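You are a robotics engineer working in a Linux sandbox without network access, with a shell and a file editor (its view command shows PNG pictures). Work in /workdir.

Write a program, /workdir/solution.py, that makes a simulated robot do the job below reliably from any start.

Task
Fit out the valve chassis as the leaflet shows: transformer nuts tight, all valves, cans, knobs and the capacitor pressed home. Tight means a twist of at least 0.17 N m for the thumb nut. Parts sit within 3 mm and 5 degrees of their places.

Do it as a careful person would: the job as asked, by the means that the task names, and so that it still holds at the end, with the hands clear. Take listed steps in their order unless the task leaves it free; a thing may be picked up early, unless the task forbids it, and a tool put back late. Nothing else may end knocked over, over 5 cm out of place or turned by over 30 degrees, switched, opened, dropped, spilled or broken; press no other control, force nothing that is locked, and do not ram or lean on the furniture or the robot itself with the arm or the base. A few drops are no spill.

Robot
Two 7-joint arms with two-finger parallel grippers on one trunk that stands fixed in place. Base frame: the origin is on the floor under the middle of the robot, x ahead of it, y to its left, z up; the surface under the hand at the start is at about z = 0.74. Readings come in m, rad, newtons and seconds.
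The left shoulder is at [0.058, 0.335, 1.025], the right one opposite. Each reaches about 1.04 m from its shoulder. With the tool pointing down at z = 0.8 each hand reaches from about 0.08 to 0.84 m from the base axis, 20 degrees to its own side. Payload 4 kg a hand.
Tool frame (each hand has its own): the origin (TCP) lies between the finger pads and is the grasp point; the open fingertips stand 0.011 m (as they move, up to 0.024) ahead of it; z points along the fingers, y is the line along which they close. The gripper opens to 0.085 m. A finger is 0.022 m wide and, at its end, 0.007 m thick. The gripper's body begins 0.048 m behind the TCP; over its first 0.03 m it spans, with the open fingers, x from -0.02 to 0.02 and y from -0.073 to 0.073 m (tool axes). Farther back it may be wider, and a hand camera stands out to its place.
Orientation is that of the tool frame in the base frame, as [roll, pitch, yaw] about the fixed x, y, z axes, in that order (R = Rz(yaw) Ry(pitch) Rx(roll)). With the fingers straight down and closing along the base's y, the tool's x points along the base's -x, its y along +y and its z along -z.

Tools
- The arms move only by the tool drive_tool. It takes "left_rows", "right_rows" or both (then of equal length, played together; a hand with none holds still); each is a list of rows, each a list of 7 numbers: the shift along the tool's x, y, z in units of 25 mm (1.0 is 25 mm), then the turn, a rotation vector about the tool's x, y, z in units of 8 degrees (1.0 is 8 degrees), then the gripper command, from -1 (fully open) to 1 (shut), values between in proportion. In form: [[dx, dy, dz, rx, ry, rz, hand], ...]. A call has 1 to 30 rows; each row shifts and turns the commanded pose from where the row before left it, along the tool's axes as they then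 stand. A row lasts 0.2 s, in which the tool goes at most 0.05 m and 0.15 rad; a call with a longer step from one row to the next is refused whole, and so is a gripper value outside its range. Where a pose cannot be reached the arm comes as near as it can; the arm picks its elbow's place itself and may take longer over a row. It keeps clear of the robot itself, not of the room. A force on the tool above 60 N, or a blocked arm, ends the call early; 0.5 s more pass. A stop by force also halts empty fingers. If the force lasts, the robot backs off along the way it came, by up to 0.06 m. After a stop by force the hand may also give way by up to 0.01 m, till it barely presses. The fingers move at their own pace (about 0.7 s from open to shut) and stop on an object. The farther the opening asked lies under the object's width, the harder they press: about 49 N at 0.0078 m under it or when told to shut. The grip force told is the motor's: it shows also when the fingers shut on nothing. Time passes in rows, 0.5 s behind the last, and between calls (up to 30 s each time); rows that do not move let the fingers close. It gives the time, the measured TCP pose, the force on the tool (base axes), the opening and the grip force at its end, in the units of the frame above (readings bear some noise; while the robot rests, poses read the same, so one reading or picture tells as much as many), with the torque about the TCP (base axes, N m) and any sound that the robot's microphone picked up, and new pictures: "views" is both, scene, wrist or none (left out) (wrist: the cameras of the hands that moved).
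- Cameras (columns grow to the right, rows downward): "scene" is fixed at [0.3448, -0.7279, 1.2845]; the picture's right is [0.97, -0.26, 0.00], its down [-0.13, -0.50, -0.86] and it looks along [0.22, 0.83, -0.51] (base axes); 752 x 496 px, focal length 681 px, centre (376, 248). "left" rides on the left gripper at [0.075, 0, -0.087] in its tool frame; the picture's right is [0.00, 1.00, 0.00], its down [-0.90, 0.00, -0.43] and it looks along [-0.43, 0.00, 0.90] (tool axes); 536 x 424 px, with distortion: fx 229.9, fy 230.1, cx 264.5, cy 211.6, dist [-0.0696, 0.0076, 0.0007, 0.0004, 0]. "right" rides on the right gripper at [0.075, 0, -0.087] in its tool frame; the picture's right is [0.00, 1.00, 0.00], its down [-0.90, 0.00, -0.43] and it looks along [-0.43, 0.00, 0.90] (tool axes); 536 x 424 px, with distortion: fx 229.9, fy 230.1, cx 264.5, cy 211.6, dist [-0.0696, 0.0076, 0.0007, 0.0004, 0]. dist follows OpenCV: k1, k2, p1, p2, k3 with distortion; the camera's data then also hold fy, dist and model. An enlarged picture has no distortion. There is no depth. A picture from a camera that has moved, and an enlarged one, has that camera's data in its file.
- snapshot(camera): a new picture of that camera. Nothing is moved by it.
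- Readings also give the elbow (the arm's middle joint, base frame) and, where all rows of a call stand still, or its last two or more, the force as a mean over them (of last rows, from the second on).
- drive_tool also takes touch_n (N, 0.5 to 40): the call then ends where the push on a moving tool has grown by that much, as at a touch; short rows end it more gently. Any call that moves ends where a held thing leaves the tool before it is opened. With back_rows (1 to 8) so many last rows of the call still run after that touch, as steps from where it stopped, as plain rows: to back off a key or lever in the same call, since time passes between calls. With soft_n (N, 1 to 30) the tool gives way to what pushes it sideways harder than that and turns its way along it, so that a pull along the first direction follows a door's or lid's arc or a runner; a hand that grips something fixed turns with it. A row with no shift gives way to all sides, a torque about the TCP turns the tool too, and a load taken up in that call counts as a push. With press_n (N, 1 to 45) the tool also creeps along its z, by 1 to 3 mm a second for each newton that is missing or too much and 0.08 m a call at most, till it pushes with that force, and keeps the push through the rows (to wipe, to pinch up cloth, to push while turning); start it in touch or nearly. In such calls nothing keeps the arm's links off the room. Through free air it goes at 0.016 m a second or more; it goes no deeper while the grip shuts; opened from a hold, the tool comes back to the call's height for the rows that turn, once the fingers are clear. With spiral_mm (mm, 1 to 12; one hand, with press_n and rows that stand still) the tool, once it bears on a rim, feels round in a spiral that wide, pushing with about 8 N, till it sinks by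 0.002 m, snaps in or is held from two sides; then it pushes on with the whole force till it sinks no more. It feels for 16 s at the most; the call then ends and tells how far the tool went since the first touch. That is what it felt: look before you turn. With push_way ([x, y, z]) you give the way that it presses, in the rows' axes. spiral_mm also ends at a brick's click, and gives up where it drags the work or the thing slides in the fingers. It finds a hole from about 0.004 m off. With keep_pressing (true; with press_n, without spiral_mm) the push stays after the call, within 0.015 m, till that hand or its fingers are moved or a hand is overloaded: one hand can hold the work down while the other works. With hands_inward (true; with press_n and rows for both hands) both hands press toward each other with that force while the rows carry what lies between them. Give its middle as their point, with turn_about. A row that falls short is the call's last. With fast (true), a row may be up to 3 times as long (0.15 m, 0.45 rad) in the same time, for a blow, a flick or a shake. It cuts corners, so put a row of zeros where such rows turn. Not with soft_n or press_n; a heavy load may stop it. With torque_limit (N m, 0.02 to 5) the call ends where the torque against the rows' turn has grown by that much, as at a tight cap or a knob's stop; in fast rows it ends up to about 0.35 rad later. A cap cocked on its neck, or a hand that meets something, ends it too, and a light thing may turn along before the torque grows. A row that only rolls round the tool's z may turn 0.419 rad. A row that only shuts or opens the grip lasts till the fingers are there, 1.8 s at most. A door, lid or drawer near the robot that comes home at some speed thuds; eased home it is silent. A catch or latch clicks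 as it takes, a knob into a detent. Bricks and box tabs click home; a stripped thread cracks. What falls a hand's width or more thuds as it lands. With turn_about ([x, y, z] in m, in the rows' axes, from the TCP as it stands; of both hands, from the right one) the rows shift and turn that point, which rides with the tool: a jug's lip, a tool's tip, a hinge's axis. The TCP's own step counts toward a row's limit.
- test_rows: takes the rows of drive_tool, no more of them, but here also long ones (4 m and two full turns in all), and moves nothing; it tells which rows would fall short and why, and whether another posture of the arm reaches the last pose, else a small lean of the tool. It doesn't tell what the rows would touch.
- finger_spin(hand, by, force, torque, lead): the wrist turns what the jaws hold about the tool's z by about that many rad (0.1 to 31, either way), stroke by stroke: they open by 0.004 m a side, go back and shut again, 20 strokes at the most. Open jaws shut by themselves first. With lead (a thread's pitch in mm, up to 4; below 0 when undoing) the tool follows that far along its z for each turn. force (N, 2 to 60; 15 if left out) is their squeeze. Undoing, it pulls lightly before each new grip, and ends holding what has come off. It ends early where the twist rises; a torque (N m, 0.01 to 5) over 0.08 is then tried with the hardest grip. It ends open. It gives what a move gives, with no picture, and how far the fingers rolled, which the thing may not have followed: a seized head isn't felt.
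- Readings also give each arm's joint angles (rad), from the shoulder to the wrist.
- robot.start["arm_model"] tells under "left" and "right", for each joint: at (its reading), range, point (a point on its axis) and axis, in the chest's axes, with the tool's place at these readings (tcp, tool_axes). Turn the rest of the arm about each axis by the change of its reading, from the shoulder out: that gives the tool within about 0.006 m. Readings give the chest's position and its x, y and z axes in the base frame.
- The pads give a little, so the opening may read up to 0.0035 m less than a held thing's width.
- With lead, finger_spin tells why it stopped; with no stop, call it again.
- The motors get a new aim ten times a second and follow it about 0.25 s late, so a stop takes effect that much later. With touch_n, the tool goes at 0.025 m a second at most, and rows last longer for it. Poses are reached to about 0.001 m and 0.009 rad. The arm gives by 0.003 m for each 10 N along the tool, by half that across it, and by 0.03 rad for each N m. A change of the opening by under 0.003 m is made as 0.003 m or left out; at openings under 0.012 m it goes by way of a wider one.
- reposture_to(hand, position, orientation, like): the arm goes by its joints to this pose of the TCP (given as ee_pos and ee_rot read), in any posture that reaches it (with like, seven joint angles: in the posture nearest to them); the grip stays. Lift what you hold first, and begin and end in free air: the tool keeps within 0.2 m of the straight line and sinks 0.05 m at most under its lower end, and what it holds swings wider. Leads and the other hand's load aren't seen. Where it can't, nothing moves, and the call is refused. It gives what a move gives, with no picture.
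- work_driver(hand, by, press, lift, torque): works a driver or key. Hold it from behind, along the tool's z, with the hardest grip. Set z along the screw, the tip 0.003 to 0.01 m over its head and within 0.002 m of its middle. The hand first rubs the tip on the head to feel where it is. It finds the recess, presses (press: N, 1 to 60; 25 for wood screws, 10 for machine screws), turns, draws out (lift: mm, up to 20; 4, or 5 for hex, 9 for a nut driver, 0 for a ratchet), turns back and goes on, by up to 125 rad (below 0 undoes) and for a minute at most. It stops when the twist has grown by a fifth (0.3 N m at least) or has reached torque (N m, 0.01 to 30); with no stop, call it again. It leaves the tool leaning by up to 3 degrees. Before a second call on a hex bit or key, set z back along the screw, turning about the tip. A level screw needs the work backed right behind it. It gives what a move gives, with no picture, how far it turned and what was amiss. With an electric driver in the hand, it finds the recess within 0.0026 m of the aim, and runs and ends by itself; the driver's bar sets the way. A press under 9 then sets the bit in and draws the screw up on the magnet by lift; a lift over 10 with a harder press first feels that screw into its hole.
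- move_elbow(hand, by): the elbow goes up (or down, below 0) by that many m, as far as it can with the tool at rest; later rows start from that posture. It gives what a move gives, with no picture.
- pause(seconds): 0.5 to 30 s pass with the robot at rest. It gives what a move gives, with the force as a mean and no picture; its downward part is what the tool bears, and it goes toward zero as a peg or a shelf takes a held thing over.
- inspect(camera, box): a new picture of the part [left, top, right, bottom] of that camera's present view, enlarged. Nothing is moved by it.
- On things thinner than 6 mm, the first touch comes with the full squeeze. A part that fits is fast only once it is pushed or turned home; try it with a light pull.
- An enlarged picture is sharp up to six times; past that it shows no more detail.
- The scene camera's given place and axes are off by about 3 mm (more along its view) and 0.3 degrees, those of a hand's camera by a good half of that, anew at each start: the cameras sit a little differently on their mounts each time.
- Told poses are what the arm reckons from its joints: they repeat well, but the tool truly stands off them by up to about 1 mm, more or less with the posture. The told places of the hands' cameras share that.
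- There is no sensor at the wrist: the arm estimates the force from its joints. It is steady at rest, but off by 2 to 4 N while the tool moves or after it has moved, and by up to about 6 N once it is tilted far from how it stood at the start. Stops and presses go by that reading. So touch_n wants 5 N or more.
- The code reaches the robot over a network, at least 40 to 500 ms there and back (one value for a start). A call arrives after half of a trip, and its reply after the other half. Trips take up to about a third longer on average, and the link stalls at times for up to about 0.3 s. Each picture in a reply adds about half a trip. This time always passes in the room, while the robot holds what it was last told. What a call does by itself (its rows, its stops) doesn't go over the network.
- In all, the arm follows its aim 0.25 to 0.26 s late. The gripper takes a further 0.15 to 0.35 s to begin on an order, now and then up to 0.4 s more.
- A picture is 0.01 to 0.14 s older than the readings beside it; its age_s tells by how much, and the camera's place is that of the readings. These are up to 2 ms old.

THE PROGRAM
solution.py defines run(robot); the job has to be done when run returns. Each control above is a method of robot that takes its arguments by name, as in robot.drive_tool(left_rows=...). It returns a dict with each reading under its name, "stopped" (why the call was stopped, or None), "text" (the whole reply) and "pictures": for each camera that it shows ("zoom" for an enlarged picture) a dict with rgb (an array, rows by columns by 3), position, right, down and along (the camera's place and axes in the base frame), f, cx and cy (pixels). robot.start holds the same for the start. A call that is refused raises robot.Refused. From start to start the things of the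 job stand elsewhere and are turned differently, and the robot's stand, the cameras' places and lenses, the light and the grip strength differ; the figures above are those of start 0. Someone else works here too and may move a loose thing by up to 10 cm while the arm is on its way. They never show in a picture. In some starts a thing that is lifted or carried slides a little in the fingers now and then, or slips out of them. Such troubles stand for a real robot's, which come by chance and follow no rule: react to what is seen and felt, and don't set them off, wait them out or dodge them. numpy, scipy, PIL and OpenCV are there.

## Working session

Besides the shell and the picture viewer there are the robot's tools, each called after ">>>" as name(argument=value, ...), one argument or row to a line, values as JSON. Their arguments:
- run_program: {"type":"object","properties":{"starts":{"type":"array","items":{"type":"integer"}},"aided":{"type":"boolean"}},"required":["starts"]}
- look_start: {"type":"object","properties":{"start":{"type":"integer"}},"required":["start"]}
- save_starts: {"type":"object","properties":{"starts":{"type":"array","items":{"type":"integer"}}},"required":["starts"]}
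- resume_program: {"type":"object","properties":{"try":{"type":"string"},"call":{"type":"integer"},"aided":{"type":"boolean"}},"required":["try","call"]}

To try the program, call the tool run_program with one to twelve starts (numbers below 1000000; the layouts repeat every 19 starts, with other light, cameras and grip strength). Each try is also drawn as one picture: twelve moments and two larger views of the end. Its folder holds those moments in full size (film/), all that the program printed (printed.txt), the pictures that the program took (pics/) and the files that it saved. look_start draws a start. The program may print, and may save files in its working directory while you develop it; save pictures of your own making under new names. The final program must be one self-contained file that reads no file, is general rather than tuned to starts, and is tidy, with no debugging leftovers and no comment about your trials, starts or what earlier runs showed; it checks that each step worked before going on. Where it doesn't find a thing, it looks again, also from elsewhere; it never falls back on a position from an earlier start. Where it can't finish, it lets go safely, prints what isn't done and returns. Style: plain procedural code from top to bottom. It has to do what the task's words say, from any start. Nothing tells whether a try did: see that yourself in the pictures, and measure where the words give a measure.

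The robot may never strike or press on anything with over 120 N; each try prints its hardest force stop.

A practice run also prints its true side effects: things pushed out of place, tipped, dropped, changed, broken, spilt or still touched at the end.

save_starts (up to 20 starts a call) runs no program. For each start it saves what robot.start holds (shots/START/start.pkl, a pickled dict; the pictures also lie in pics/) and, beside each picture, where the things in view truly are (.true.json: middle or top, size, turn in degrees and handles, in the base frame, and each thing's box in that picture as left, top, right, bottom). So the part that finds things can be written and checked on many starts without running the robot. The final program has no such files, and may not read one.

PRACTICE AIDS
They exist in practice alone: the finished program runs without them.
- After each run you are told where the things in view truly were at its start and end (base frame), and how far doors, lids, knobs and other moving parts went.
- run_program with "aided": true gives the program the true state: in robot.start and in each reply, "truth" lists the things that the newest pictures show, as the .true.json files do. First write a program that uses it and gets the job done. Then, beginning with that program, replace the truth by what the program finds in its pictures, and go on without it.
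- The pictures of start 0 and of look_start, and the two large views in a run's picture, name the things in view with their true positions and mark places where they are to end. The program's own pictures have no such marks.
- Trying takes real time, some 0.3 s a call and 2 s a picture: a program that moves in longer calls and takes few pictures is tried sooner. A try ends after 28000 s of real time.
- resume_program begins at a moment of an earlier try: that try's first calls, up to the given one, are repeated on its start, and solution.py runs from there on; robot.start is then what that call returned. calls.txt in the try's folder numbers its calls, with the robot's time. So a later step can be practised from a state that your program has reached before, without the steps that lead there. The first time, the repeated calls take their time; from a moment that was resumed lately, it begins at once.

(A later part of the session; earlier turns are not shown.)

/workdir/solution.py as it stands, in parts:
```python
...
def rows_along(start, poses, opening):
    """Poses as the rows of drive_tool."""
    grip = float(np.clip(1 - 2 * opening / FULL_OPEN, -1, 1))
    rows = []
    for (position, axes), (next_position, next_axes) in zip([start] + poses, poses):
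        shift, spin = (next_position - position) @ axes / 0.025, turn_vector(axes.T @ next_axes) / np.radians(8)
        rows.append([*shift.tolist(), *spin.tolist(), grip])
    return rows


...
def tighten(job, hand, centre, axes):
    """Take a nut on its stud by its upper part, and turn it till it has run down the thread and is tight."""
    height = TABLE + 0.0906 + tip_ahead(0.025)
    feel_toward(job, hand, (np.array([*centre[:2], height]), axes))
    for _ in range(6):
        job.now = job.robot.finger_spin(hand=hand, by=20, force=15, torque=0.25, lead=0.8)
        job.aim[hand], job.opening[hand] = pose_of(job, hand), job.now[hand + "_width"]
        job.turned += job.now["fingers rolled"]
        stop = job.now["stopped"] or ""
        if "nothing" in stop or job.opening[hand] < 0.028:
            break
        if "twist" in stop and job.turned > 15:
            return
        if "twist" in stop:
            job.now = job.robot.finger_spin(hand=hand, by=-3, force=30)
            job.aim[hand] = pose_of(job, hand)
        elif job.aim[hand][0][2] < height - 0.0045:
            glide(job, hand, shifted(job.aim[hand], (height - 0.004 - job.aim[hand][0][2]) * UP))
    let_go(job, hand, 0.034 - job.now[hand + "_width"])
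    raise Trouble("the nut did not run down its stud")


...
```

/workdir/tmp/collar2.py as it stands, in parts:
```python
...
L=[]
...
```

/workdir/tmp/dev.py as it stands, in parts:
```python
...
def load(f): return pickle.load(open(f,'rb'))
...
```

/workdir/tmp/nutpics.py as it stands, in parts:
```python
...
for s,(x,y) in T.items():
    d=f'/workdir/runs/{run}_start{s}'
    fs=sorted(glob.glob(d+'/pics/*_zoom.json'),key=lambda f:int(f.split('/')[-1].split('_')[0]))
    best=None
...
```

View /workdir/tmp/m.png

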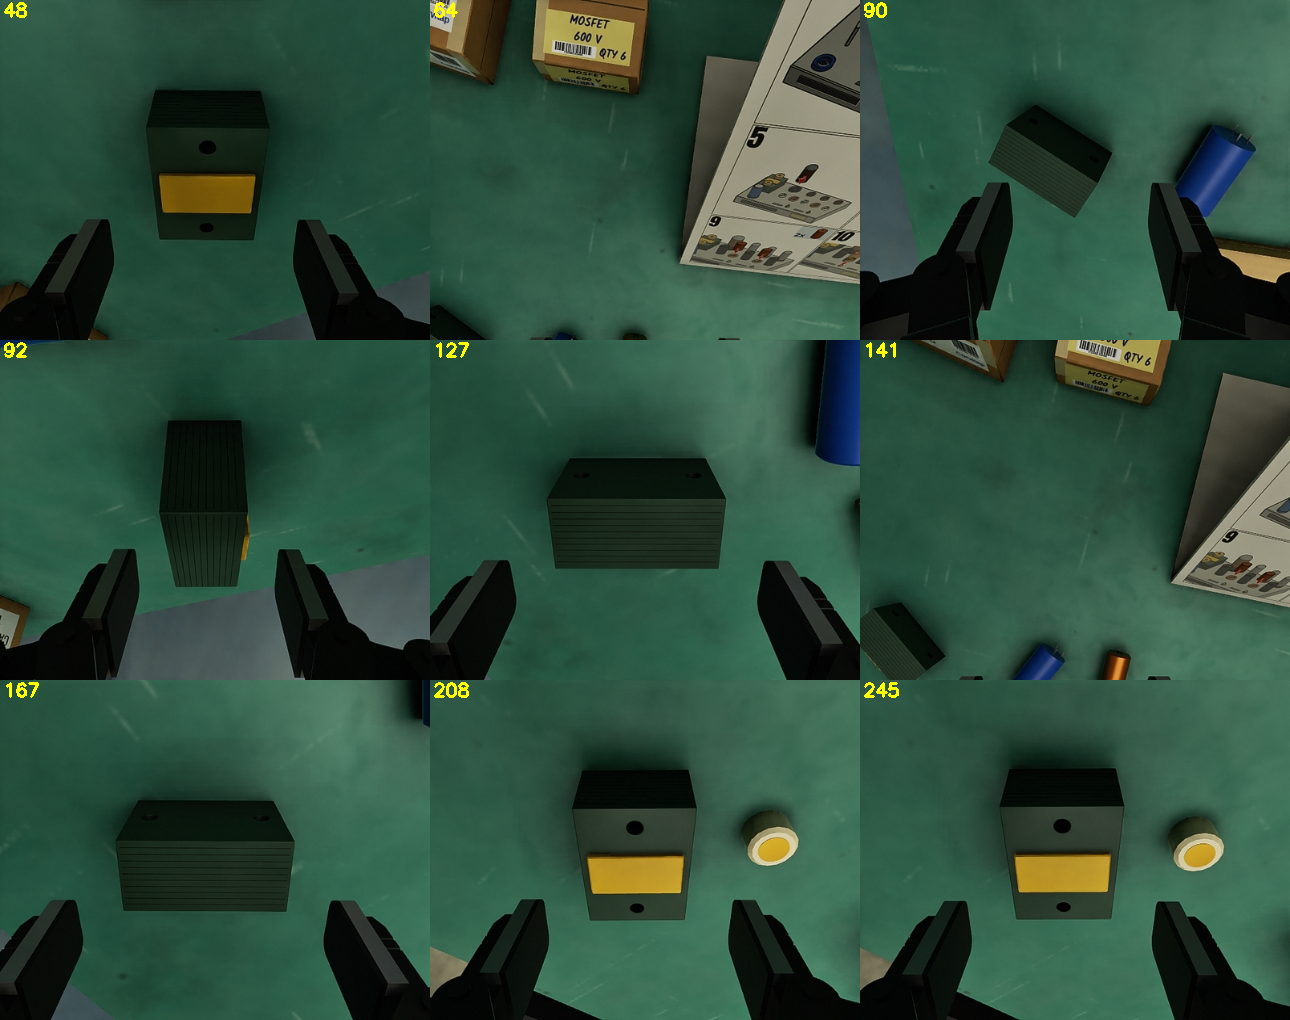

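>>> run_program(
  starts=[412,413,414,415,416,417,418,419,420,421,422,423],
)

```text
start 412: the program ran to its end; ended at 1303 s after 462 calls; force stops 0; side effects: none; picture: runs/044_start412/film.png
truly, at the start (base frame, m): valve chassis middle [0.59, 0.0, 0.785], turned -90.0 degrees; mains transformer middle [0.702, 0.471, 0.758], turned 108.0 degrees; small valve middle [0.746, -0.099, 0.749], turned -145.0 degrees; small valve middle [0.791, -0.381, 0.749], turned 85.0 degrees; small valve middle [0.478, -0.273, 0.749], turned 108.0 degrees; tall valve middle [0.718, 0.091, 0.751], turned 120.0 degrees; tall valve middle [0.685, -0.44, 0.751], turned -149.0 degrees; tall valve middle [0.479, -0.187, 0.751], turned -125.0 degrees; large valve middle [0.391, -0.234, 0.755], turned 167.0 degrees; copper coil can middle [0.684, 0.254, 0.753], turned 39.0 degrees; copper coil can middle [0.499, 0.415, 0.753], turned 89.0 degrees; smoothing capacitor middle [0.372, 0.369, 0.755], turned 60.0 degrees; screening can middle [0.724, -0.201, 0.753], turned -35.0 degrees; screening can middle [0.717, -0.386, 0.753], turned -8.0 degrees; screening can middle [0.869, -0.382, 0.753], turned 9.0 degrees; control knob middle [0.405, 0.255, 0.749], turned 97.0 degrees
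truly, at the end (base frame, m): valve chassis middle [0.59, 0.0, 0.785], turned -90.0 degrees; mains transformer middle [0.615, 0.108, 0.804], turned 90.0 degrees; small valve middle [0.588, -0.12, 0.813], turned 128.0 degrees; small valve middle [0.588, 0.04, 0.813], turned -98.0 degrees; tall valve middle [0.642, -0.07, 0.824], turned 146.0 degrees; tall valve middle [0.642, -0.119, 0.824], turned -112.0 degrees; tall valve middle [0.642, -0.02, 0.824], turned 157.0 degrees; large valve middle [0.642, 0.038, 0.832], turned -98.0 degrees; copper coil can middle [0.588, 0.0, 0.816], turned 165.0 degrees; copper coil can middle [0.588, -0.08, 0.816], turned 150.0 degrees; smoothing capacitor middle [0.536, 0.108, 0.82], turned 136.0 degrees; screening can middle [0.588, -0.04, 0.816], turned -120.0 degrees; screening can middle [0.588, 0.04, 0.816], turned -120.0 degrees; screening can middle [0.588, -0.12, 0.816], turned 104.0 degrees; control knob middle [0.533, -0.02, 0.799], turned 77.0 degrees; control knob middle [0.533, -0.1, 0.799], turned 31.0 degrees
Setback: something is in the way of the fingers.

start 413: the program ran to its end; ended at 1578 s after 609 calls; force stops 0; side effects: none; picture: runs/044_start413/film.png
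truly, at the start (base frame, m): valve chassis middle [0.498, 0.107, 0.785], turned -6.0 degrees; mains transformer middle [0.477, 0.299, 0.758], turned -29.0 degrees; small valve middle [0.489, -0.059, 0.749], turned 159.0 degrees; small valve middle [0.607, -0.333, 0.749], turned 100.0 degrees; small valve middle [0.585, -0.022, 0.749], turned 64.0 degrees; tall valve middle [0.804, -0.168, 0.751], turned 87.0 degrees; tall valve middle [0.694, -0.323, 0.751], turned -87.0 degrees; tall valve middle [0.755, -0.209, 0.751], turned 13.0 degrees; large valve middle [0.798, -0.078, 0.755], turned 98.0 degrees; copper coil can middle [0.48, 0.533, 0.753], turned -143.0 degrees; copper coil can middle [0.743, 0.118, 0.753], turned 145.0 degrees; smoothing capacitor middle [0.473, 0.631, 0.755], turned 36.0 degrees; screening can middle [0.404, -0.071, 0.753], turned 169.0 degrees; screening can middle [0.699, -0.123, 0.769], turned -98.0 degrees; screening can middle [0.747, -0.004, 0.753], turned -48.0 degrees; control knob middle [0.691, 0.565, 0.749], turned 99.0 degrees
truly, at the end (base frame, m): valve chassis middle [0.498, 0.107, 0.785], turned -6.0 degrees; mains transformer middle [0.394, 0.145, 0.804], turned 174.0 degrees; small valve middle [0.538, 0.101, 0.813], turned -88.0 degrees; small valve middle [0.617, 0.093, 0.813], turned 152.0 degrees; tall valve middle [0.623, 0.146, 0.824], turned -89.0 degrees; tall valve middle [0.524, 0.157, 0.824], turned -88.0 degrees; tall valve middle [0.573, 0.152, 0.824], turned -88.0 degrees; large valve middle [0.466, 0.163, 0.832], turned -88.0 degrees; copper coil can middle [0.498, 0.105, 0.816], turned 114.0 degrees; copper coil can middle [0.578, 0.097, 0.816], turned 48.0 degrees; smoothing capacitor middle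 [0.385, 0.064, 0.82], turned 133.0 degrees; screening can middle [0.538, 0.101, 0.816], turned 144.0 degrees; screening can middle [0.458, 0.109, 0.816], turned -67.0 degrees; screening can middle [0.617, 0.093, 0.816], turned -128.0 degrees; control knob middle [0.592, 0.04, 0.799], turned 104.0 degrees; control knob middle [0.512, 0.048, 0.799], turned 107.0 degrees
Setback: the jaws did not close on a transformer.
Setback: the capacitor slipped out of the fingers.
Setback: the tall valve slipped out of the fingers.
Setback: there is no room for the fingers round the small valve.
Setback: the small valve had to be drawn into the open.

start 414: the program ran to its end; ended at 1219 s after 451 calls; force stops 0; side effects: none; picture: runs/044_start414/film.png
truly, at the start (base frame, m): valve chassis middle [0.593, 0.096, 0.785], turned -90.0 degrees; mains transformer middle [0.719, 0.457, 0.758], turned -85.0 degrees; small valve middle [0.497, -0.141, 0.749], turned 179.0 degrees; small valve middle [0.638, -0.397, 0.749], turned -157.0 degrees; small valve middle [0.675, -0.144, 0.749], turned 168.0 degrees; tall valve middle [0.513, -0.261, 0.751], turned 175.0 degrees; tall valve middle [0.733, -0.103, 0.751], turned -63.0 degrees; tall valve middle [0.705, -0.372, 0.751], turned -47.0 degrees; large valve middle [0.342, -0.091, 0.755], turned -170.0 degrees; copper coil can middle [0.464, 0.505, 0.753], turned 133.0 degrees; copper coil can middle [0.485, 0.3, 0.753], turned -4.0 degrees; smoothing capacitor middle [0.655, 0.328, 0.755], turned 117.0 degrees; screening can middle [0.914, -0.147, 0.753], turned 131.0 degrees; screening can middle [0.812, -0.152, 0.769], turned -114.0 degrees; screening can middle [0.778, -0.225, 0.753],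 turned 87.0 degrees; control knob middle [0.74, 0.229, 0.749], turned 18.0 degrees
truly, at the end (base frame, m): valve chassis middle [0.593, 0.096, 0.785], turned -90.0 degrees; mains transformer middle [0.619, 0.203, 0.804], turned -90.0 degrees; small valve middle [0.591, 0.056, 0.813], turned -97.0 degrees; small valve middle [0.591, 0.136, 0.813], turned -82.0 degrees; small valve middle [0.591, -0.024, 0.813], turned -97.0 degrees; tall valve middle [0.644, -0.025, 0.824], turned 145.0 degrees; tall valve middle [0.645, 0.026, 0.824], turned -113.0 degrees; tall valve middle [0.645, 0.076, 0.824], turned -114.0 degrees; large valve middle [0.645, 0.134, 0.832], turned -83.0 degrees; copper coil can middle [0.591, 0.016, 0.816], turned 158.0 degrees; copper coil can middle [0.591, 0.096, 0.816], turned 148.0 degrees; smoothing capacitor middle [0.538, 0.203, 0.82], turned 127.0 degrees; screening can middle [0.591, -0.024, 0.816], turned -121.0 degrees; screening can middle [0.591, 0.136, 0.816], turned -76.0 degrees; screening can middle [0.591, 0.056, 0.816], turned -132.0 degrees; control knob middle [0.536, -0.004, 0.799], turned 0.0 degrees

start 415: the program ran to its end; ended at 1382 s after 447 calls; force stops 0; side effects: none; picture: runs/044_start415/film.png
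truly, at the start (base frame, m): valve chassis middle [0.478, 0.227, 0.785], turned 18.0 degrees; mains transformer middle [0.756, 0.637, 0.758], turned -86.0 degrees; small valve middle [0.739, 0.077, 0.749], turned 93.0 degrees; small valve middle [0.762, -0.24, 0.749], turned -153.0 degrees; small valve middle [0.721, -0.224, 0.749], turned 129.0 degrees; tall valve middle [0.503, -0.075, 0.751], turned 171.0 degrees; tall valve middle [0.767, -0.105, 0.751], turned -125.0 degrees; tall valve middle [0.696, 0.031, 0.751], turned 111.0 degrees; large valve middle [0.516, -0.274, 0.755], turned -134.0 degrees; copper coil can middle [0.677, 0.523, 0.753], turned -28.0 degrees; copper coil can middle [0.416, 0.577, 0.753], turned -128.0 degrees; smoothing capacitor middle [0.38, 0.453, 0.755], turned -32.0 degrees; screening can middle [0.792, -0.003, 0.753], turned -24.0 degrees; screening can middle [0.697, 0.146, 0.753], turned -60.0 degrees; screening can middle [0.71, -0.12, 0.753], turned 27.0 degrees; control knob middle [0.444, 0.381, 0.749], turned 173.0 degrees
truly, at the end (base frame, m): valve chassis middle [0.477, 0.227, 0.785], turned 18.0 degrees; mains transformer middle [0.367, 0.22, 0.804], turned 18.0 degrees; small valve middle [0.516, 0.237, 0.813], turned -79.0 degrees; small valve middle [0.592, 0.262, 0.813], turned -94.0 degrees; tall valve middle [0.481, 0.283, 0.824], turned -92.0 degrees; tall valve middle [0.576, 0.313, 0.824], turned -65.0 degrees; tall valve middle [0.528, 0.298, 0.824], turned 150.0 degrees; large valve middle [0.425, 0.265, 0.832], turned -80.0 degrees; copper coil can middle [0.478, 0.225, 0.816], turned 108.0 degrees; copper coil can middle [0.554, 0.25, 0.816], turned 138.0 degrees; smoothing capacitor middle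 [0.391, 0.143, 0.82], turned 138.0 degrees; screening can middle [0.592, 0.262, 0.816], turned -118.0 degrees; screening can middle [0.516, 0.237, 0.816], turned 152.0 degrees; screening can middle [0.44, 0.213, 0.816], turned -131.0 degrees; control knob middle [0.59, 0.203, 0.799], turned 136.0 degrees; control knob middle [0.514, 0.179, 0.799], turned 118.0 degrees

start 416: the program ran to its end; ended at 1232 s after 433 calls; force stops 0; side effects: none; picture: runs/044_start416/film.png
truly, at the start (base frame, m): valve chassis middle [0.533, 0.15, 0.785], turned 179.0 degrees; mains transformer middle [0.856, 0.422, 0.758], turned -12.0 degrees; small valve middle [0.541, -0.247, 0.749], turned -14.0 degrees; small valve middle [0.749, -0.049, 0.749], turned 168.0 degrees; small valve middle [0.73, 0.023, 0.749], turned -48.0 degrees; tall valve middle [0.641, -0.023, 0.751], turned -22.0 degrees; tall valve middle [0.682, 0.041, 0.751], turned 124.0 degrees; tall valve middle [0.746, -0.159, 0.751], turned -88.0 degrees; large valve middle [0.477, -0.381, 0.755], turned -76.0 degrees; copper coil can middle [0.638, 0.296, 0.753], turned 44.0 degrees; copper coil can middle [0.732, 0.3, 0.753], turned 131.0 degrees; smoothing capacitor middle [0.614, 0.566, 0.755], turned 4.0 degrees; screening can middle [0.513, -0.008, 0.753], turned -26.0 degrees; screening can middle [0.419, -0.054, 0.753], turned 43.0 degrees; screening can middle [0.894, -0.235, 0.753], turned 158.0 degrees; control knob middle [0.427, 0.364, 0.749], turned 162.0 degrees
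truly, at the end (base frame, m): valve chassis middle [0.533, 0.15, 0.785], turned 178.0 degrees; mains transformer middle [0.64, 0.12, 0.804], turned -2.0 degrees; small valve middle [0.413, 0.155, 0.813], turned -114.0 degrees; small valve middle [0.573, 0.151, 0.813], turned -129.0 degrees; tall valve middle [0.512, 0.099, 0.824], turned -99.0 degrees; tall valve middle [0.412, 0.101, 0.824], turned 156.0 degrees; tall valve middle [0.462, 0.1, 0.824], turned -99.0 degrees; large valve middle [0.569, 0.097, 0.832], turned -99.0 degrees; copper coil can middle [0.453, 0.154, 0.816], turned 59.0 degrees; copper coil can middle [0.533, 0.152, 0.816], turned 118.0 degrees; smoothing capacitor middle [0.642, 0.201, 0.82], turned 134.0 degrees; screening can middle [0.573, 0.151, 0.816], turned -151.0 degrees; screening can middle [0.493, 0.153, 0.816], turned 148.0 degrees; screening can middle [0.413, 0.155, 0.816], turned -136.0 degrees; control knob middle [0.514, 0.208, 0.799], turned -150.0 degrees; control knob middle [0.435, 0.21, 0.799], turned 68.0 degrees

start 417: the program ran to its end; ended at 1296 s after 491 calls; force stops 0; side effects: none; picture: runs/044_start417/film.png
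truly, at the start (base frame, m): valve chassis middle [0.558, -0.012, 0.785], turned -1.0 degrees; mains transformer middle [0.662, 0.139, 0.758], turned -10.0 degrees; small valve middle [0.786, -0.412, 0.749], turned -64.0 degrees; small valve middle [0.853, -0.354, 0.749], turned 161.0 degrees; small valve middle [0.755, -0.36, 0.749], turned 134.0 degrees; tall valve middle [0.768, -0.028, 0.751], turned -118.0 degrees; tall valve middle [0.656, -0.482, 0.751], turned -77.0 degrees; tall valve middle [0.68, -0.335, 0.785], turned -90.0 degrees; large valve middle [0.484, -0.303, 0.755], turned 121.0 degrees; copper coil can middle [0.445, 0.136, 0.753], turned -153.0 degrees; copper coil can middle [0.746, 0.397, 0.753], turned 55.0 degrees; smoothing capacitor middle [0.785, 0.277, 0.755], turned -22.0 degrees; screening can middle [0.782, -0.313, 0.753], turned -168.0 degrees; screening can middle [0.671, -0.143, 0.753], turned -156.0 degrees; screening can middle [0.785, -0.202, 0.753], turned -87.0 degrees; control knob middle [0.509, 0.368, 0.749], turned 64.0 degrees
truly, at the end (base frame, m): valve chassis middle [0.557, -0.012, 0.785], turned -1.0 degrees; mains transformer middle [0.45, 0.016, 0.804], turned 179.0 degrees; small valve middle [0.517, -0.013, 0.813], turned -129.0 degrees; small valve middle [0.677, -0.016, 0.813], turned -114.0 degrees; small valve middle [0.597, -0.014, 0.813], turned -99.0 degrees; tall valve middle [0.678, 0.038, 0.824], turned -111.0 degrees; tall valve middle [0.628, 0.039, 0.824], turned -100.0 degrees; tall valve middle [0.578, 0.04, 0.824], turned -51.0 degrees; large valve middle [0.521, 0.041, 0.832], turned -99.0 degrees; copper coil can middle [0.637, -0.015, 0.816], turned -122.0 degrees; copper coil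 can middle [0.557, -0.014, 0.816], turned 119.0 degrees; smoothing capacitor middle [0.448, -0.063, 0.82], turned -166.0 degrees; screening can middle [0.517, -0.013, 0.816], turned -151.0 degrees; screening can middle [0.597, -0.014, 0.816], turned -151.0 degrees; screening can middle [0.677, -0.016, 0.816], turned -124.0 degrees; control knob middle [0.656, -0.071, 0.799], turned 62.0 degrees
Setback: the jaws did not close on a capacitor.

start 418: the program ran to its end; ended at 1309 s after 453 calls; force stops 0; side effects: none; picture: runs/044_start418/film.png
truly, at the start (base frame, m): valve chassis middle [0.501, 0.113, 0.785], turned -25.0 degrees; mains transformer middle [0.465, 0.385, 0.758], turned 105.0 degrees; small valve middle [0.691, -0.149, 0.749], turned -67.0 degrees; small valve middle [0.557, -0.062, 0.749], turned -121.0 degrees; small valve middle [0.492, -0.157, 0.749], turned 144.0 degrees; tall valve middle [0.636, -0.053, 0.751], turned 53.0 degrees; tall valve middle [0.769, 0.176, 0.751], turned -60.0 degrees; tall valve middle [0.749, -0.289, 0.751], turned 79.0 degrees; large valve middle [0.707, -0.202, 0.755], turned -34.0 degrees; copper coil can middle [0.594, 0.305, 0.753], turned -7.0 degrees; copper coil can middle [0.527, 0.346, 0.753], turned -176.0 degrees; smoothing capacitor middle [0.688, 0.335, 0.755], turned 72.0 degrees; screening can middle [0.755, -0.054, 0.753], turned 115.0 degrees; screening can middle [0.824, -0.148, 0.753], turned -110.0 degrees; screening can middle [0.724, 0.049, 0.753], turned 45.0 degrees; control knob middle [0.821, 0.428, 0.749], turned -37.0 degrees
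truly, at the end (base frame, m): valve chassis middle [0.501, 0.114, 0.785], turned -25.0 degrees; mains transformer middle [0.414, 0.183, 0.804], turned 155.0 degrees; small valve middle [0.608, 0.061, 0.813], turned -138.0 degrees; small valve middle [0.536, 0.095, 0.813], turned 136.0 degrees; small valve middle [0.464, 0.129, 0.813], turned 161.0 degrees; tall valve middle [0.631, 0.11, 0.824], turned -106.0 degrees; tall valve middle [0.586, 0.131, 0.824], turned -107.0 degrees; tall valve middle [0.541, 0.152, 0.824], turned -93.0 degrees; large valve middle [0.489, 0.177, 0.832], turned 178.0 degrees; copper coil can middle [0.5, 0.112, 0.816], turned 106.0 degrees; copper coil can middle [0.573, 0.078, 0.816], turned -157.0 degrees; smoothing capacitor middle [0.38, 0.11, 0.82], turned 141.0 degrees; screening can middle [0.536, 0.095, 0.816], turned 124.0 degrees; screening can middle [0.609, 0.061, 0.816], turned -158.0 degrees; screening can middle [0.464, 0.129, 0.816], turned 139.0 degrees; control knob middle [0.567, 0.02, 0.799], turned -28.0 degrees
Setback: something is in the way of the fingers.

start 419: the program ran to its end; ended at 1181 s after 452 calls; force stops 0; side effects: none; picture: runs/044_start419/film.png
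truly, at the start (base frame, m): valve chassis middle [0.495, 0.169, 0.785], turned 6.0 degrees; mains transformer middle [0.744, 0.549, 0.758], turned 105.0 degrees; small valve middle [0.618, -0.305, 0.749], turned 53.0 degrees; small valve middle [0.781, -0.007, 0.749], turned -94.0 degrees; small valve middle [0.785, -0.235, 0.749], turned 27.0 degrees; tall valve middle [0.535, -0.308, 0.751], turned -122.0 degrees; tall valve middle [0.704, -0.236, 0.751], turned -101.0 degrees; tall valve middle [0.487, -0.031, 0.751], turned -112.0 degrees; large valve middle [0.4, -0.117, 0.755], turned -84.0 degrees; copper coil can middle [0.478, 0.433, 0.753], turned 34.0 degrees; copper coil can middle [0.724, 0.232, 0.753], turned -10.0 degrees; smoothing capacitor middle [0.689, 0.425, 0.755], turned -84.0 degrees; screening can middle [0.723, -0.341, 0.753], turned -126.0 degrees; screening can middle [0.492, -0.131, 0.753], turned 143.0 degrees; screening can middle [0.724, -0.157, 0.753], turned -143.0 degrees; control knob middle [0.5, 0.346, 0.749], turned -28.0 degrees
truly, at the end (base frame, m): valve chassis middle [0.494, 0.169, 0.785], turned 6.0 degrees; mains transformer middle [0.384, 0.182, 0.804], turned -174.0 degrees; small valve middle [0.455, 0.162, 0.813], turned -122.0 degrees; small valve middle [0.534, 0.171, 0.813], turned -92.0 degrees; small valve middle [0.614, 0.18, 0.813], turned -99.0 degrees; tall valve middle [0.608, 0.234, 0.824], turned -86.0 degrees; tall valve middle [0.508, 0.223, 0.824], turned -76.0 degrees; tall valve middle [0.558, 0.228, 0.824], turned -76.0 degrees; large valve middle [0.45, 0.216, 0.832], turned 164.0 degrees; copper coil can middle [0.574, 0.176, 0.816], turned 126.0 degrees; copper coil can middle [0.495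, 0.167, 0.816], turned 116.0 degrees; smoothing capacitor middle [0.393, 0.103, 0.82], turned 142.0 degrees; screening can middle [0.534, 0.171, 0.816], turned -144.0 degrees; screening can middle [0.455, 0.162, 0.816], turned 157.0 degrees; screening can middle [0.614, 0.18, 0.816], turned -129.0 degrees; control knob middle [0.6, 0.123, 0.799], turned -51.0 degrees
Setback: the transformer is no longer where it was.

start 420: the program ran to its end; ended at 2003 s after 824 calls; force stops 0; side effects: none; picture: runs/044_start420/film.png
truly, at the start (base frame, m): valve chassis middle [0.59, 0.1, 0.785], turned -90.0 degrees; mains transformer middle [0.681, 0.383, 0.758], turned -94.0 degrees; small valve middle [0.414, -0.037, 0.749], turned 122.0 degrees; small valve middle [0.717, 0.057, 0.749], turned 85.0 degrees; small valve middle [0.721, -0.113, 0.749], turned 119.0 degrees; tall valve middle [0.719, -0.041, 0.751], turned 75.0 degrees; tall valve middle [0.64, -0.393, 0.751], turned -79.0 degrees; tall valve middle [0.746, -0.206, 0.751], turned 93.0 degrees; large valve middle [0.404, 0.023, 0.755], turned 138.0 degrees; copper coil can middle [0.656, 0.458, 0.753], turned -173.0 degrees; copper coil can middle [0.458, 0.171, 0.753], turned 87.0 degrees; smoothing capacitor middle [0.734, 0.177, 0.755], turned 32.0 degrees; screening can middle [0.4, -0.341, 0.753], turned -150.0 degrees; screening can middle [0.825, -0.268, 0.753], turned 0.0 degrees; screening can middle [0.81, -0.137, 0.753], turned -41.0 degrees; control knob middle [0.547, 0.592, 0.749], turned -58.0 degrees
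truly, at the end (base frame, m): valve chassis middle [0.589, 0.1, 0.785], turned -90.0 degrees; mains transformer middle [0.614, 0.208, 0.804], turned -90.0 degrees; small valve middle [0.587, 0.14, 0.813], turned -83.0 degrees; small valve middle [0.587, -0.02, 0.813], turned 134.0 degrees; small valve middle [0.587, 0.06, 0.813], turned -98.0 degrees; tall valve middle [0.642, -0.02, 0.824], turned -105.0 degrees; tall valve middle [0.641, 0.08, 0.824], turned -112.0 degrees; tall valve middle [0.642, 0.03, 0.824], turned -112.0 degrees; large valve middle [0.641, 0.138, 0.832], turned -82.0 degrees; copper coil can middle [0.588, 0.02, 0.816], turned 120.0 degrees; copper coil can middle [0.587, 0.1, 0.816], turned -162.0 degrees; smoothing capacitor middle [0.535, 0.207, 0.82], turned 136.0 degrees; screening can middle [0.587, 0.06, 0.816], turned -121.0 degrees; screening can middle [0.587, 0.14, 0.816], turned -105.0 degrees; screening can middle [0.588, -0.02, 0.816], turned -119.0 degrees; control knob middle [0.532, 0.079, 0.799], turned -77.0 degrees
Setback: the jaws did not close on a nut.
Setback: the capacitor does not snap in.
Setback: the coil can slipped out of the fingers.
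Setback: something is in the way of the fingers.
Setback: something is in the way of the fingers.
Setback: something is in the way of the fingers.
Setback: the coil can had to be drawn into the open.
Setback: something is in the way of the fingers.
Setback: something is in the way of the fingers.
Setback: something is in the way of the fingers.
Setback: the coil can had to be drawn into the open.

start 421: the program ran to its end; ended at 1286 s after 466 calls; force stops 0; side effects: none; picture: runs/044_start421/film.png
truly, at the start (base frame, m): valve chassis middle [0.647, -0.003, 0.785], turned -106.0 degrees; mains transformer middle [0.694, 0.471, 0.758], turned 85.0 degrees; small valve middle [0.789, -0.361, 0.749], turned 99.0 degrees; small valve middle [0.482, 0.009, 0.749], turned -173.0 degrees; small valve middle [0.72, -0.434, 0.749], turned 142.0 degrees; tall valve middle [0.506, -0.183, 0.751], turned -16.0 degrees; tall valve middle [0.75, -0.474, 0.751], turned -149.0 degrees; tall valve middle [0.75, -0.326, 0.751], turned -118.0 degrees; large valve middle [0.814, -0.461, 0.755], turned -124.0 degrees; copper coil can middle [0.715, 0.395, 0.753], turned 64.0 degrees; copper coil can middle [0.392, 0.246, 0.753], turned 61.0 degrees; smoothing capacitor middle [0.609, 0.183, 0.756], turned -66.0 degrees; screening can middle [0.447, -0.332, 0.753], turned -64.0 degrees; screening can middle [0.75, -0.225, 0.753], turned 78.0 degrees; screening can middle [0.527, -0.504, 0.753], turned -41.0 degrees; control knob middle [0.478, 0.264, 0.749], turned 0.0 degrees
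truly, at the end (base frame, m): valve chassis middle [0.647, -0.003, 0.785], turned -105.0 degrees; mains transformer middle [0.7, 0.095, 0.804], turned 75.0 degrees; small valve middle [0.613, -0.118, 0.813], turned -112.0 degrees; small valve middle [0.634, -0.041, 0.813], turned 142.0 degrees; small valve middle [0.655, 0.036, 0.813], turned -143.0 degrees; tall valve middle [0.691, -0.036, 0.824], turned 153.0 degrees; tall valve middle [0.664, -0.132, 0.824], turned -128.0 degrees; tall valve middle [0.678, -0.083, 0.824], turned -144.0 degrees; large valve middle [0.707, 0.021, 0.832], turned -98.0 degrees; copper coil can middle [0.623, -0.079, 0.816], turned 135.0 degrees; copper coil can middle [0.645, -0.002, 0.816], turned -159.0 degrees; smoothing capacitor middle [0.623, 0.116, 0.82], turned 19.0 degrees; screening can middle [0.634, -0.041, 0.816], turned -121.0 degrees; screening can middle [0.613, -0.118, 0.816], turned -135.0 degrees; screening can middle [0.655, 0.036, 0.816], turned -120.0 degrees; control knob middle [0.586, -0.007, 0.799], turned -50.0 degrees
Setback: the jaws did not close on a small valve.

start 422: the program ran to its end; ended at 1191 s after 462 calls; force stops 0; side effects: none; picture: runs/044_start422/film.png
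truly, at the start (base frame, m): valve chassis middle [0.432, 0.127, 0.785], turned -144.0 degrees; mains transformer middle [0.748, 0.517, 0.758], turned -109.0 degrees; small valve middle [0.727, 0.031, 0.749], turned 84.0 degrees; small valve middle [0.506, -0.24, 0.749], turned 171.0 degrees; small valve middle [0.756, -0.163, 0.749], turned 78.0 degrees; tall valve middle [0.68, -0.164, 0.751], turned -163.0 degrees; tall valve middle [0.699, -0.292, 0.751], turned 64.0 degrees; tall valve middle [0.765, -0.248, 0.751], turned 64.0 degrees; large valve middle [0.457, -0.141, 0.755], turned -2.0 degrees; copper coil can middle [0.733, 0.267, 0.753], turned 149.0 degrees; copper coil can middle [0.724, 0.358, 0.753], turned -118.0 degrees; smoothing capacitor middle [0.72, 0.149, 0.755], turned 12.0 degrees; screening can middle [0.669, -0.405, 0.753], turned 119.0 degrees; screening can middle [0.65, -0.007, 0.753], turned -135.0 degrees; screening can middle [0.753, -0.037, 0.753], turned 78.0 degrees; control knob middle [0.636, 0.538, 0.749], turned -100.0 degrees
truly, at the end (base frame, m): valve chassis middle [0.432, 0.127, 0.785], turned -144.0 degrees; mains transformer middle [0.536, 0.169, 0.804], turned -143.0 degrees; small valve middle [0.463, 0.152, 0.813], turned -160.0 degrees; small valve middle [0.399, 0.105, 0.813], turned -95.0 degrees; tall valve middle [0.366, 0.014, 0.824], turned -75.0 degrees; tall valve middle [0.446, 0.073, 0.824], turned -77.0 degrees; tall valve middle [0.406, 0.044, 0.824], turned -67.0 degrees; large valve middle [0.493, 0.107, 0.832], turned 164.0 degrees; copper coil can middle [0.366, 0.081, 0.816], turned 97.0 degrees; copper coil can middle [0.431, 0.128, 0.816], turned 157.0 degrees; smoothing capacitor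 middle [0.487, 0.234, 0.82], turned 152.0 degrees; screening can middle [0.399, 0.105, 0.816], turned -129.0 degrees; screening can middle [0.463, 0.152, 0.816], turned -114.0 degrees; screening can middle [0.334, 0.057, 0.816], turned 168.0 degrees; control knob middle [0.318, 0.114, 0.799], turned -104.0 degrees; control knob middle [0.382, 0.161, 0.799], turned 47.0 degrees
Setback: the transformer slipped out of the fingers.

start 423: the program ran to its end; ended at 1243 s after 411 calls; force stops 0; side effects: none; picture: runs/044_start423/film.png
truly, at the start (base frame, m): valve chassis middle [0.499, 0.186, 0.785], turned 80.0 degrees; mains transformer middle [0.722, 0.63, 0.758], turned -38.0 degrees; small valve middle [0.57, -0.307, 0.749], turned 157.0 degrees; small valve middle [0.67, 0.072, 0.749], turned 130.0 degrees; small valve middle [0.652, 0.012, 0.749], turned 66.0 degrees; tall valve middle [0.492, -0.013, 0.751], turned -88.0 degrees; tall valve middle [0.726, 0.161, 0.751], turned 36.0 degrees; tall valve middle [0.831, -0.216, 0.751], turned 46.0 degrees; large valve middle [0.83, -0.292, 0.755], turned -40.0 degrees; copper coil can middle [0.645, 0.129, 0.753], turned 31.0 degrees; copper coil can middle [0.68, 0.461, 0.753], turned -177.0 degrees; smoothing capacitor middle [0.665, 0.539, 0.755], turned -23.0 degrees; screening can middle [0.353, -0.038, 0.753], turned -18.0 degrees; screening can middle [0.655, -0.369, 0.753], turned 81.0 degrees; screening can middle [0.767, -0.038, 0.753], turned 63.0 degrees; control knob middle [0.651, 0.222, 0.749], turned -141.0 degrees
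truly, at the end (base frame, m): valve chassis middle [0.499, 0.186, 0.785], turned 79.0 degrees; mains transformer middle [0.453, 0.084, 0.804], turned 79.0 degrees; small valve middle [0.523, 0.304, 0.813], turned -68.0 degrees; small valve middle [0.493, 0.146, 0.813], turned 132.0 degrees; small valve middle [0.507, 0.225, 0.813], turned -78.0 degrees; tall valve middle [0.46, 0.264, 0.824], turned -46.0 degrees; tall valve middle [0.47, 0.314, 0.824], turned 176.0 degrees; tall valve middle [0.451, 0.215, 0.824], turned -168.0 degrees; large valve middle [0.441, 0.158, 0.832], turned -161.0 degrees; copper coil can middle [0.501, 0.186, 0.816], turned 154.0 degrees; copper coil can middle [0.515, 0.264, 0.816], turned 139.0 degrees; smoothing capacitor middle [0.532, 0.07, 0.82], turned 125.0 degrees; screening can middle [0.508, 0.225, 0.816], turned -101.0 degrees; screening can middle [0.493, 0.146, 0.816], turned -115.0 degrees; screening can middle [0.523, 0.304, 0.816], turned -111.0 degrees; control knob middle [0.558, 0.195, 0.799], turned -161.0 degrees
```

```bash
cd /workdir && cmp solution.py runs/044_start420/solution.py && echo same && cat > tmp/endcheck.py <<'E'
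import sys,glob,json
import numpy as np,cv2
# endcheck.py RUN '{"start":[transformer x,y]}' -> tmp/m.png (nuts), tmp/end.png (last film frames)
run=sys.argv[1];T=json.loads(sys.argv[2]);L=[];E=[]
for s,(x,y) in T.items():
    d=f'/workdir/runs/{run}_start{s}'
    calls=[l.split() for l in open(d+'/calls.txt')]
    last=max(i for i,c in enumerate(calls) if 'finger_spin' in c)
    seen=sum('inspect' in c for c in calls[:last])
    fs=sorted(glob.glob(d+'/pics/*_zoom.json'),key=lambda f:int(f.split('/')[-1].split('_')[0]))[seen:]
    best=None
    for f in fs:
        c=json.load(open(f));R=np.array([c['right'],c['down'],c['along']]);p=R@(np.array([x,y,.825])-c['position'])
        if p[2]<.05: continue
        u,v=p[:2]/p[2]*c['f']+[c['cx'],c['cy']];h=.05*c['f']/p[2]
        if h*.7<u<536-h*.7 and h*.7<v<280-h*.5 and (best is None or h>best[0]): best=h,u,v,f
    if best is None: print(s,'none');L.append(np.zeros((260,260,3),np.uint8))
    else:
        h,u,v,f=best;im=cv2.imread(f[:-4]+'png');k=130/h
        im=cv2.warpAffine(im,np.float32([[k,0,130-k*u],[0,k,130-k*v]]),(260,260),flags=cv2.INTER_CUBIC);cv2.putText(im,s,(3,14),0,.5,(0,0,255),2);L.append(im)
    o=cv2.imread(sorted(glob.glob(d+'/film/11_*.png'))[0])[70:330,90:510].copy();cv2.putText(o,s,(3,20),0,.6,(0,255,255),2);E.append(o)
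while len(L)%4: L.append(0*L[0])
while len(E)%3: E.append(0*E[0])
cv2.imwrite('/workdir/tmp/m.png',np.vstack([np.hstack(L[i:i+4]) for i in range(0,len(L),4)]))
cv2.imwrite('/workdir/tmp/end.png',np.vstack([np.hstack(E[i:i+3]) for i in range(0,len(E),3)]))
E
python3 tmp/endcheck.py 044 '{"412":[0.615,0.108],"413":[0.394,0.145],"414":[0.619,0.203],"415":[0.367,0.22],"416":[0.64,0.12],"417":[0.45,0.016],"418":[0.414,0.183],"419":[0.384,0.182],"420":[0.614,0.208],"421":[0.7,0.095],"422":[0.536,0.169],"423":[0.453,0.084]}'
```

```text
same
```

View /workdir/tmp/m.png

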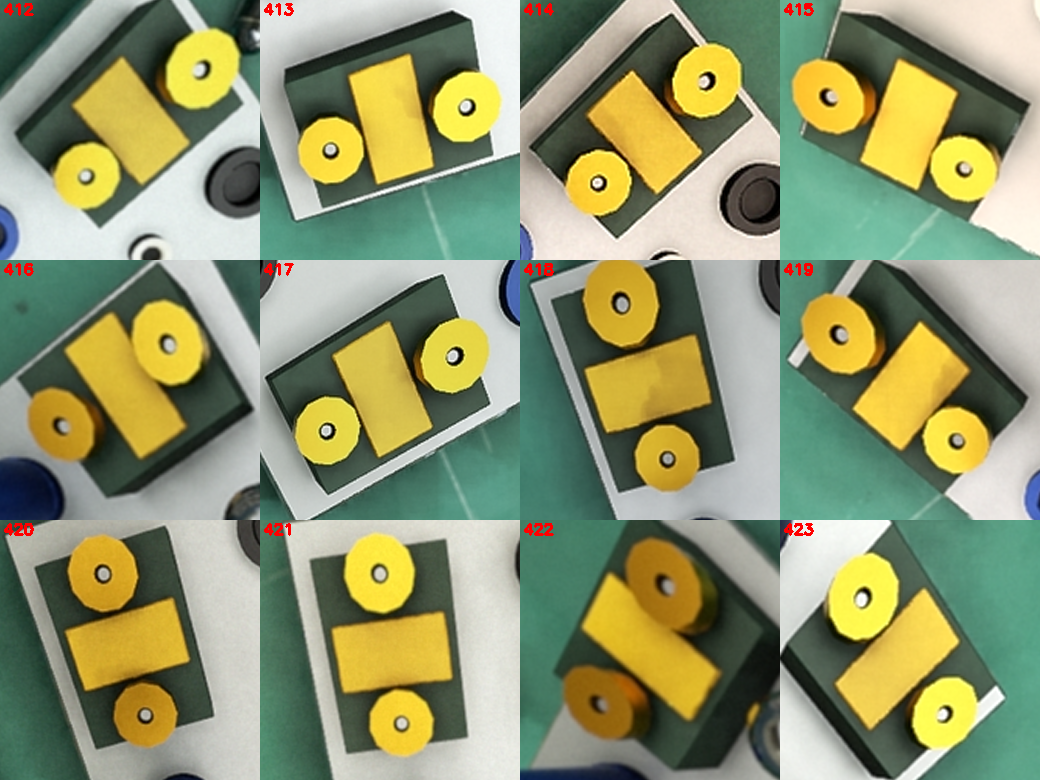

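View /workdir/tmp/end.png

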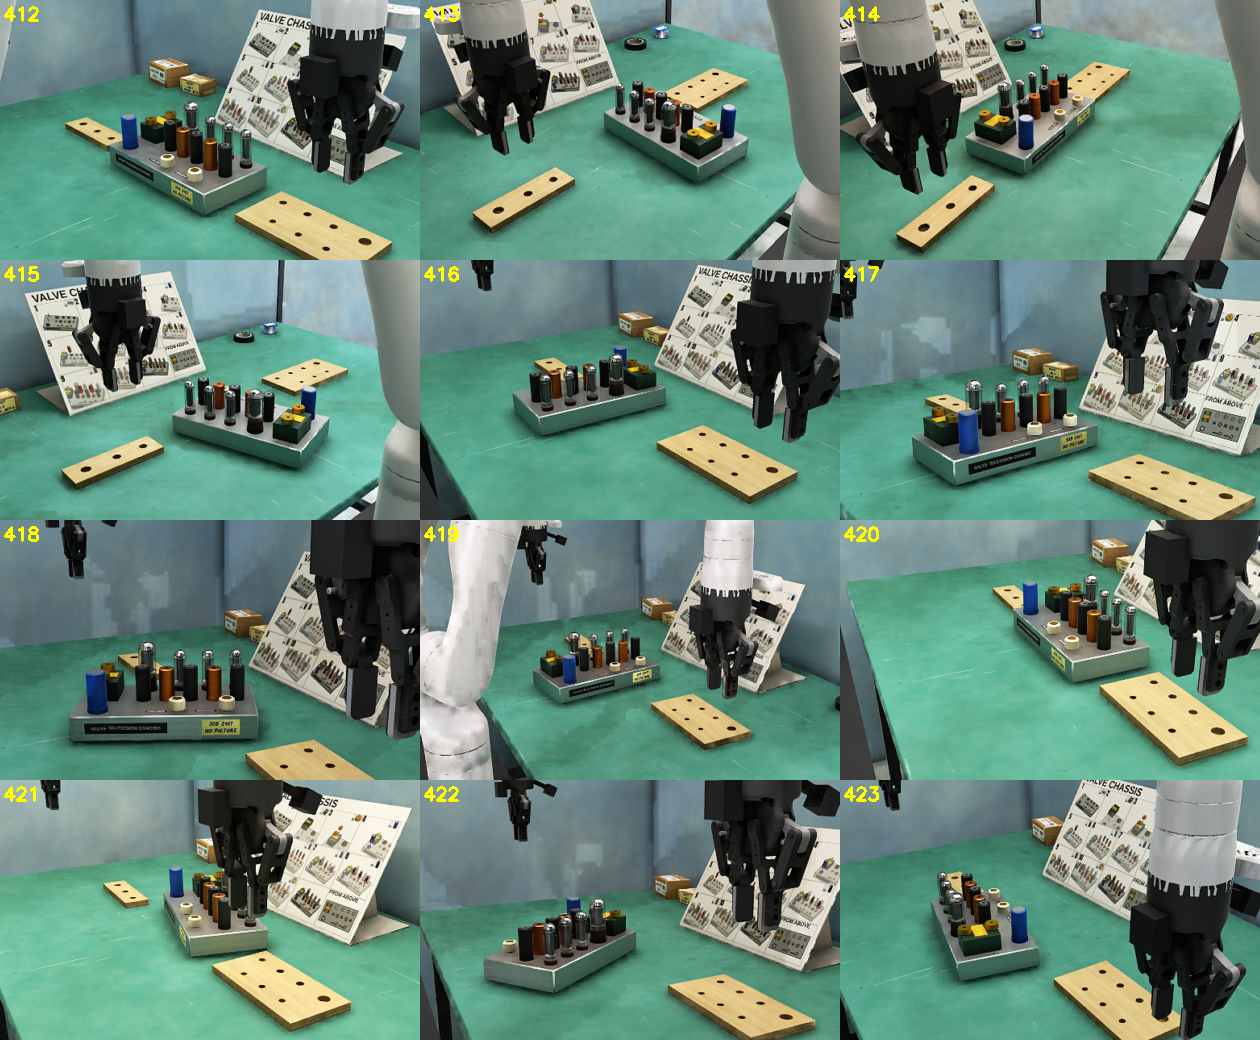

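View /workdir/runs/044_start420/film.png

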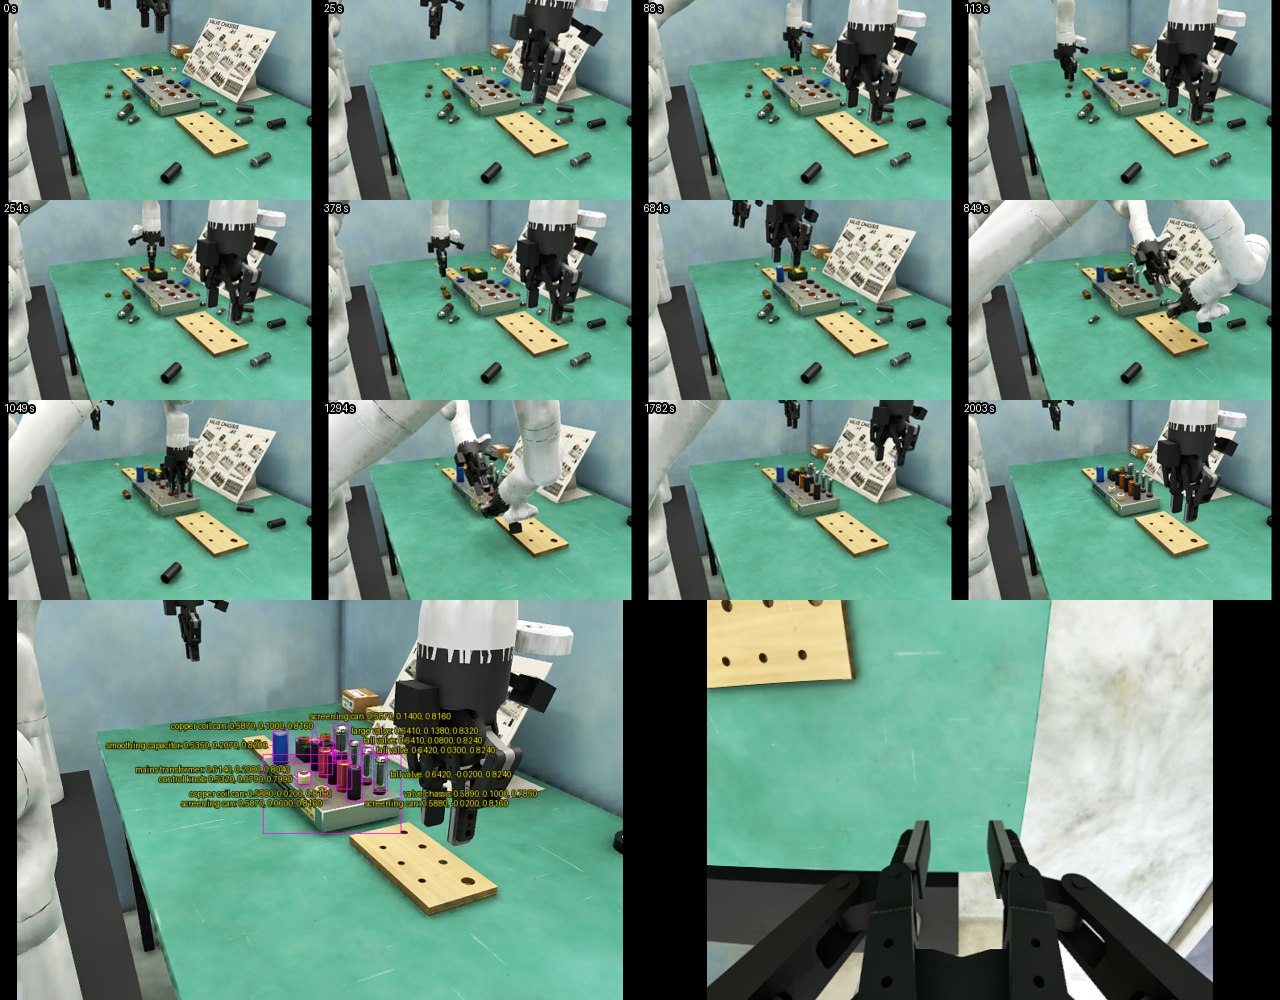

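```bash
cd /workdir && python3 - <<'E'
import glob,json,numpy as np
d='/workdir/runs/044_start420'
calls=[l.split() for l in open(d+'/calls.txt')]
ins=[c for c in calls if 'inspect' in c]
fs=sorted(glob.glob(d+'/pics/*_zoom.json'),key=lambda f:int(f.split('/')[-1].split('_')[0]))
print(len(ins),len(fs))
for c,f in zip(ins,fs):
    k=json.load(open(f))
    if k['position'][2]<1.07 and (560<float(c[1])<760 or float(c[1])>1200):
        p=np.array(k['position']);a=np.array(k['along'])
        print(c[0],c[1],f.split('/')[-1][:3],np.round(p,3),np.round(a,2),'aim',np.round(p+a*(0.76-p[2])/a[2],3)[:2])
E
```

```text
280 280
121 587.1 146 [0.61  0.101 0.97 ] [ 0.1   0.25 -0.96] aim [0.631 0.155]
124 593.9 149 [0.807 0.219 0.916] [-0.37 -0.22 -0.9 ] aim [0.743 0.181]
136 621.6 162 [0.58  0.25  1.015] [-0.21 -0.21 -0.95] aim [0.524 0.194]
190 725.6 219 [0.605 0.189 1.007] [-0.42  0.07 -0.9 ] aim [0.489 0.209]
201 746.1 230 [0.467 0.082 0.917] [-0.31 -0.31 -0.9 ] aim [0.413 0.028]
409 1200.8 447 [ 0.843 -0.216  0.921] [-0.2   0.43 -0.88] aim [ 0.807 -0.138]
420 1227.4 458 [ 0.652 -0.056  1.044] [-0.37  0.21 -0.9 ] aim [0.534 0.009]
431 1258.9 470 [0.509 0.03  0.961] [-0.5   0.4  -0.77] aim [0.378 0.135]
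433 1268.8 472 [0.426 0.262 0.922] [ 0.16 -0.44 -0.88] aim [0.455 0.182]
446 1308.2 486 [0.625 0.033 1.041] [-0.22  0.37 -0.91] aim [0.558 0.146]
455 1323.7 495 [0.518 0.502 0.959] [ 0.22 -0.06 -0.97] aim [0.564 0.49 ]
457 1328.4 497 [0.716 0.466 0.917] [-0.43 -0.05 -0.9 ] aim [0.641 0.456]
492 1391.0 533 [0.611 0.516 0.967] [-0.26 -0.31 -0.92] aim [0.553 0.447]
494 1395.1 535 [0.609 0.292 0.917] [ 0.01  0.43 -0.9 ] aim [0.61  0.367]
526 1448.2 568 [0.609 0.246 0.966] [-0.25  0.55 -0.8 ] aim [0.544 0.387]
529 1455.1 571 [0.612 0.442 0.917] [-0.01 -0.43 -0.9 ] aim [0.611 0.368]
562 1510.5 604 [0.613 0.516 0.967] [-0.29 -0.43 -0.85] aim [0.541 0.411]
564 1516.6 606 [0.609 0.397 0.933] [ 0.01 -0.18 -0.98] aim [0.61  0.365]
627 1627.8 671 [0.612 0.279 0.968] [-0.25  0.54 -0.8 ] aim [0.546 0.421]
629 1631.9 673 [0.611 0.326 0.917] [ 0.    0.43 -0.9 ] aim [0.612 0.401]
663 1692.3 707 [0.612 0.28  0.967] [-0.29  0.43 -0.86] aim [0.542 0.383]
665 1696.8 710 [0.612 0.477 0.917] [-0.   -0.43 -0.9 ] aim [0.612 0.402]
697 1750.8 742 [0.611 0.55  0.968] [-0.29 -0.43 -0.86] aim [0.54  0.446]
699 1757.0 744 [0.611 0.431 0.934] [ 0.   -0.18 -0.98] aim [0.612 0.399]
763 1874.4 809 [0.63  0.302 0.967] [-0.29  0.42 -0.86] aim [0.559 0.404]
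765 1880.0 812 [0.664 0.5   0.918] [-0.18 -0.43 -0.88] aim [0.632 0.423]
779 1920.3 826 [0.623 0.084 1.036] [-0.22 -0.38 -0.9 ] aim [ 0.558 -0.03 ]
793 1943.6 840 [0.622 0.577 0.917] [-0.43  0.07 -0.9 ] aim [0.548 0.589]
799 1956.0 846 [0.593 0.041 1.005] [-0.37  0.21 -0.9 ] aim [0.492 0.098]
810 1975.6 857 [0.817 0.387 0.932] [-0.16  0.09 -0.98] aim [0.789 0.403]
816 1987.4 864 [0.576 0.011 1.023] [-0.18 -0.05 -0.98] aim [ 0.528 -0.003]
```

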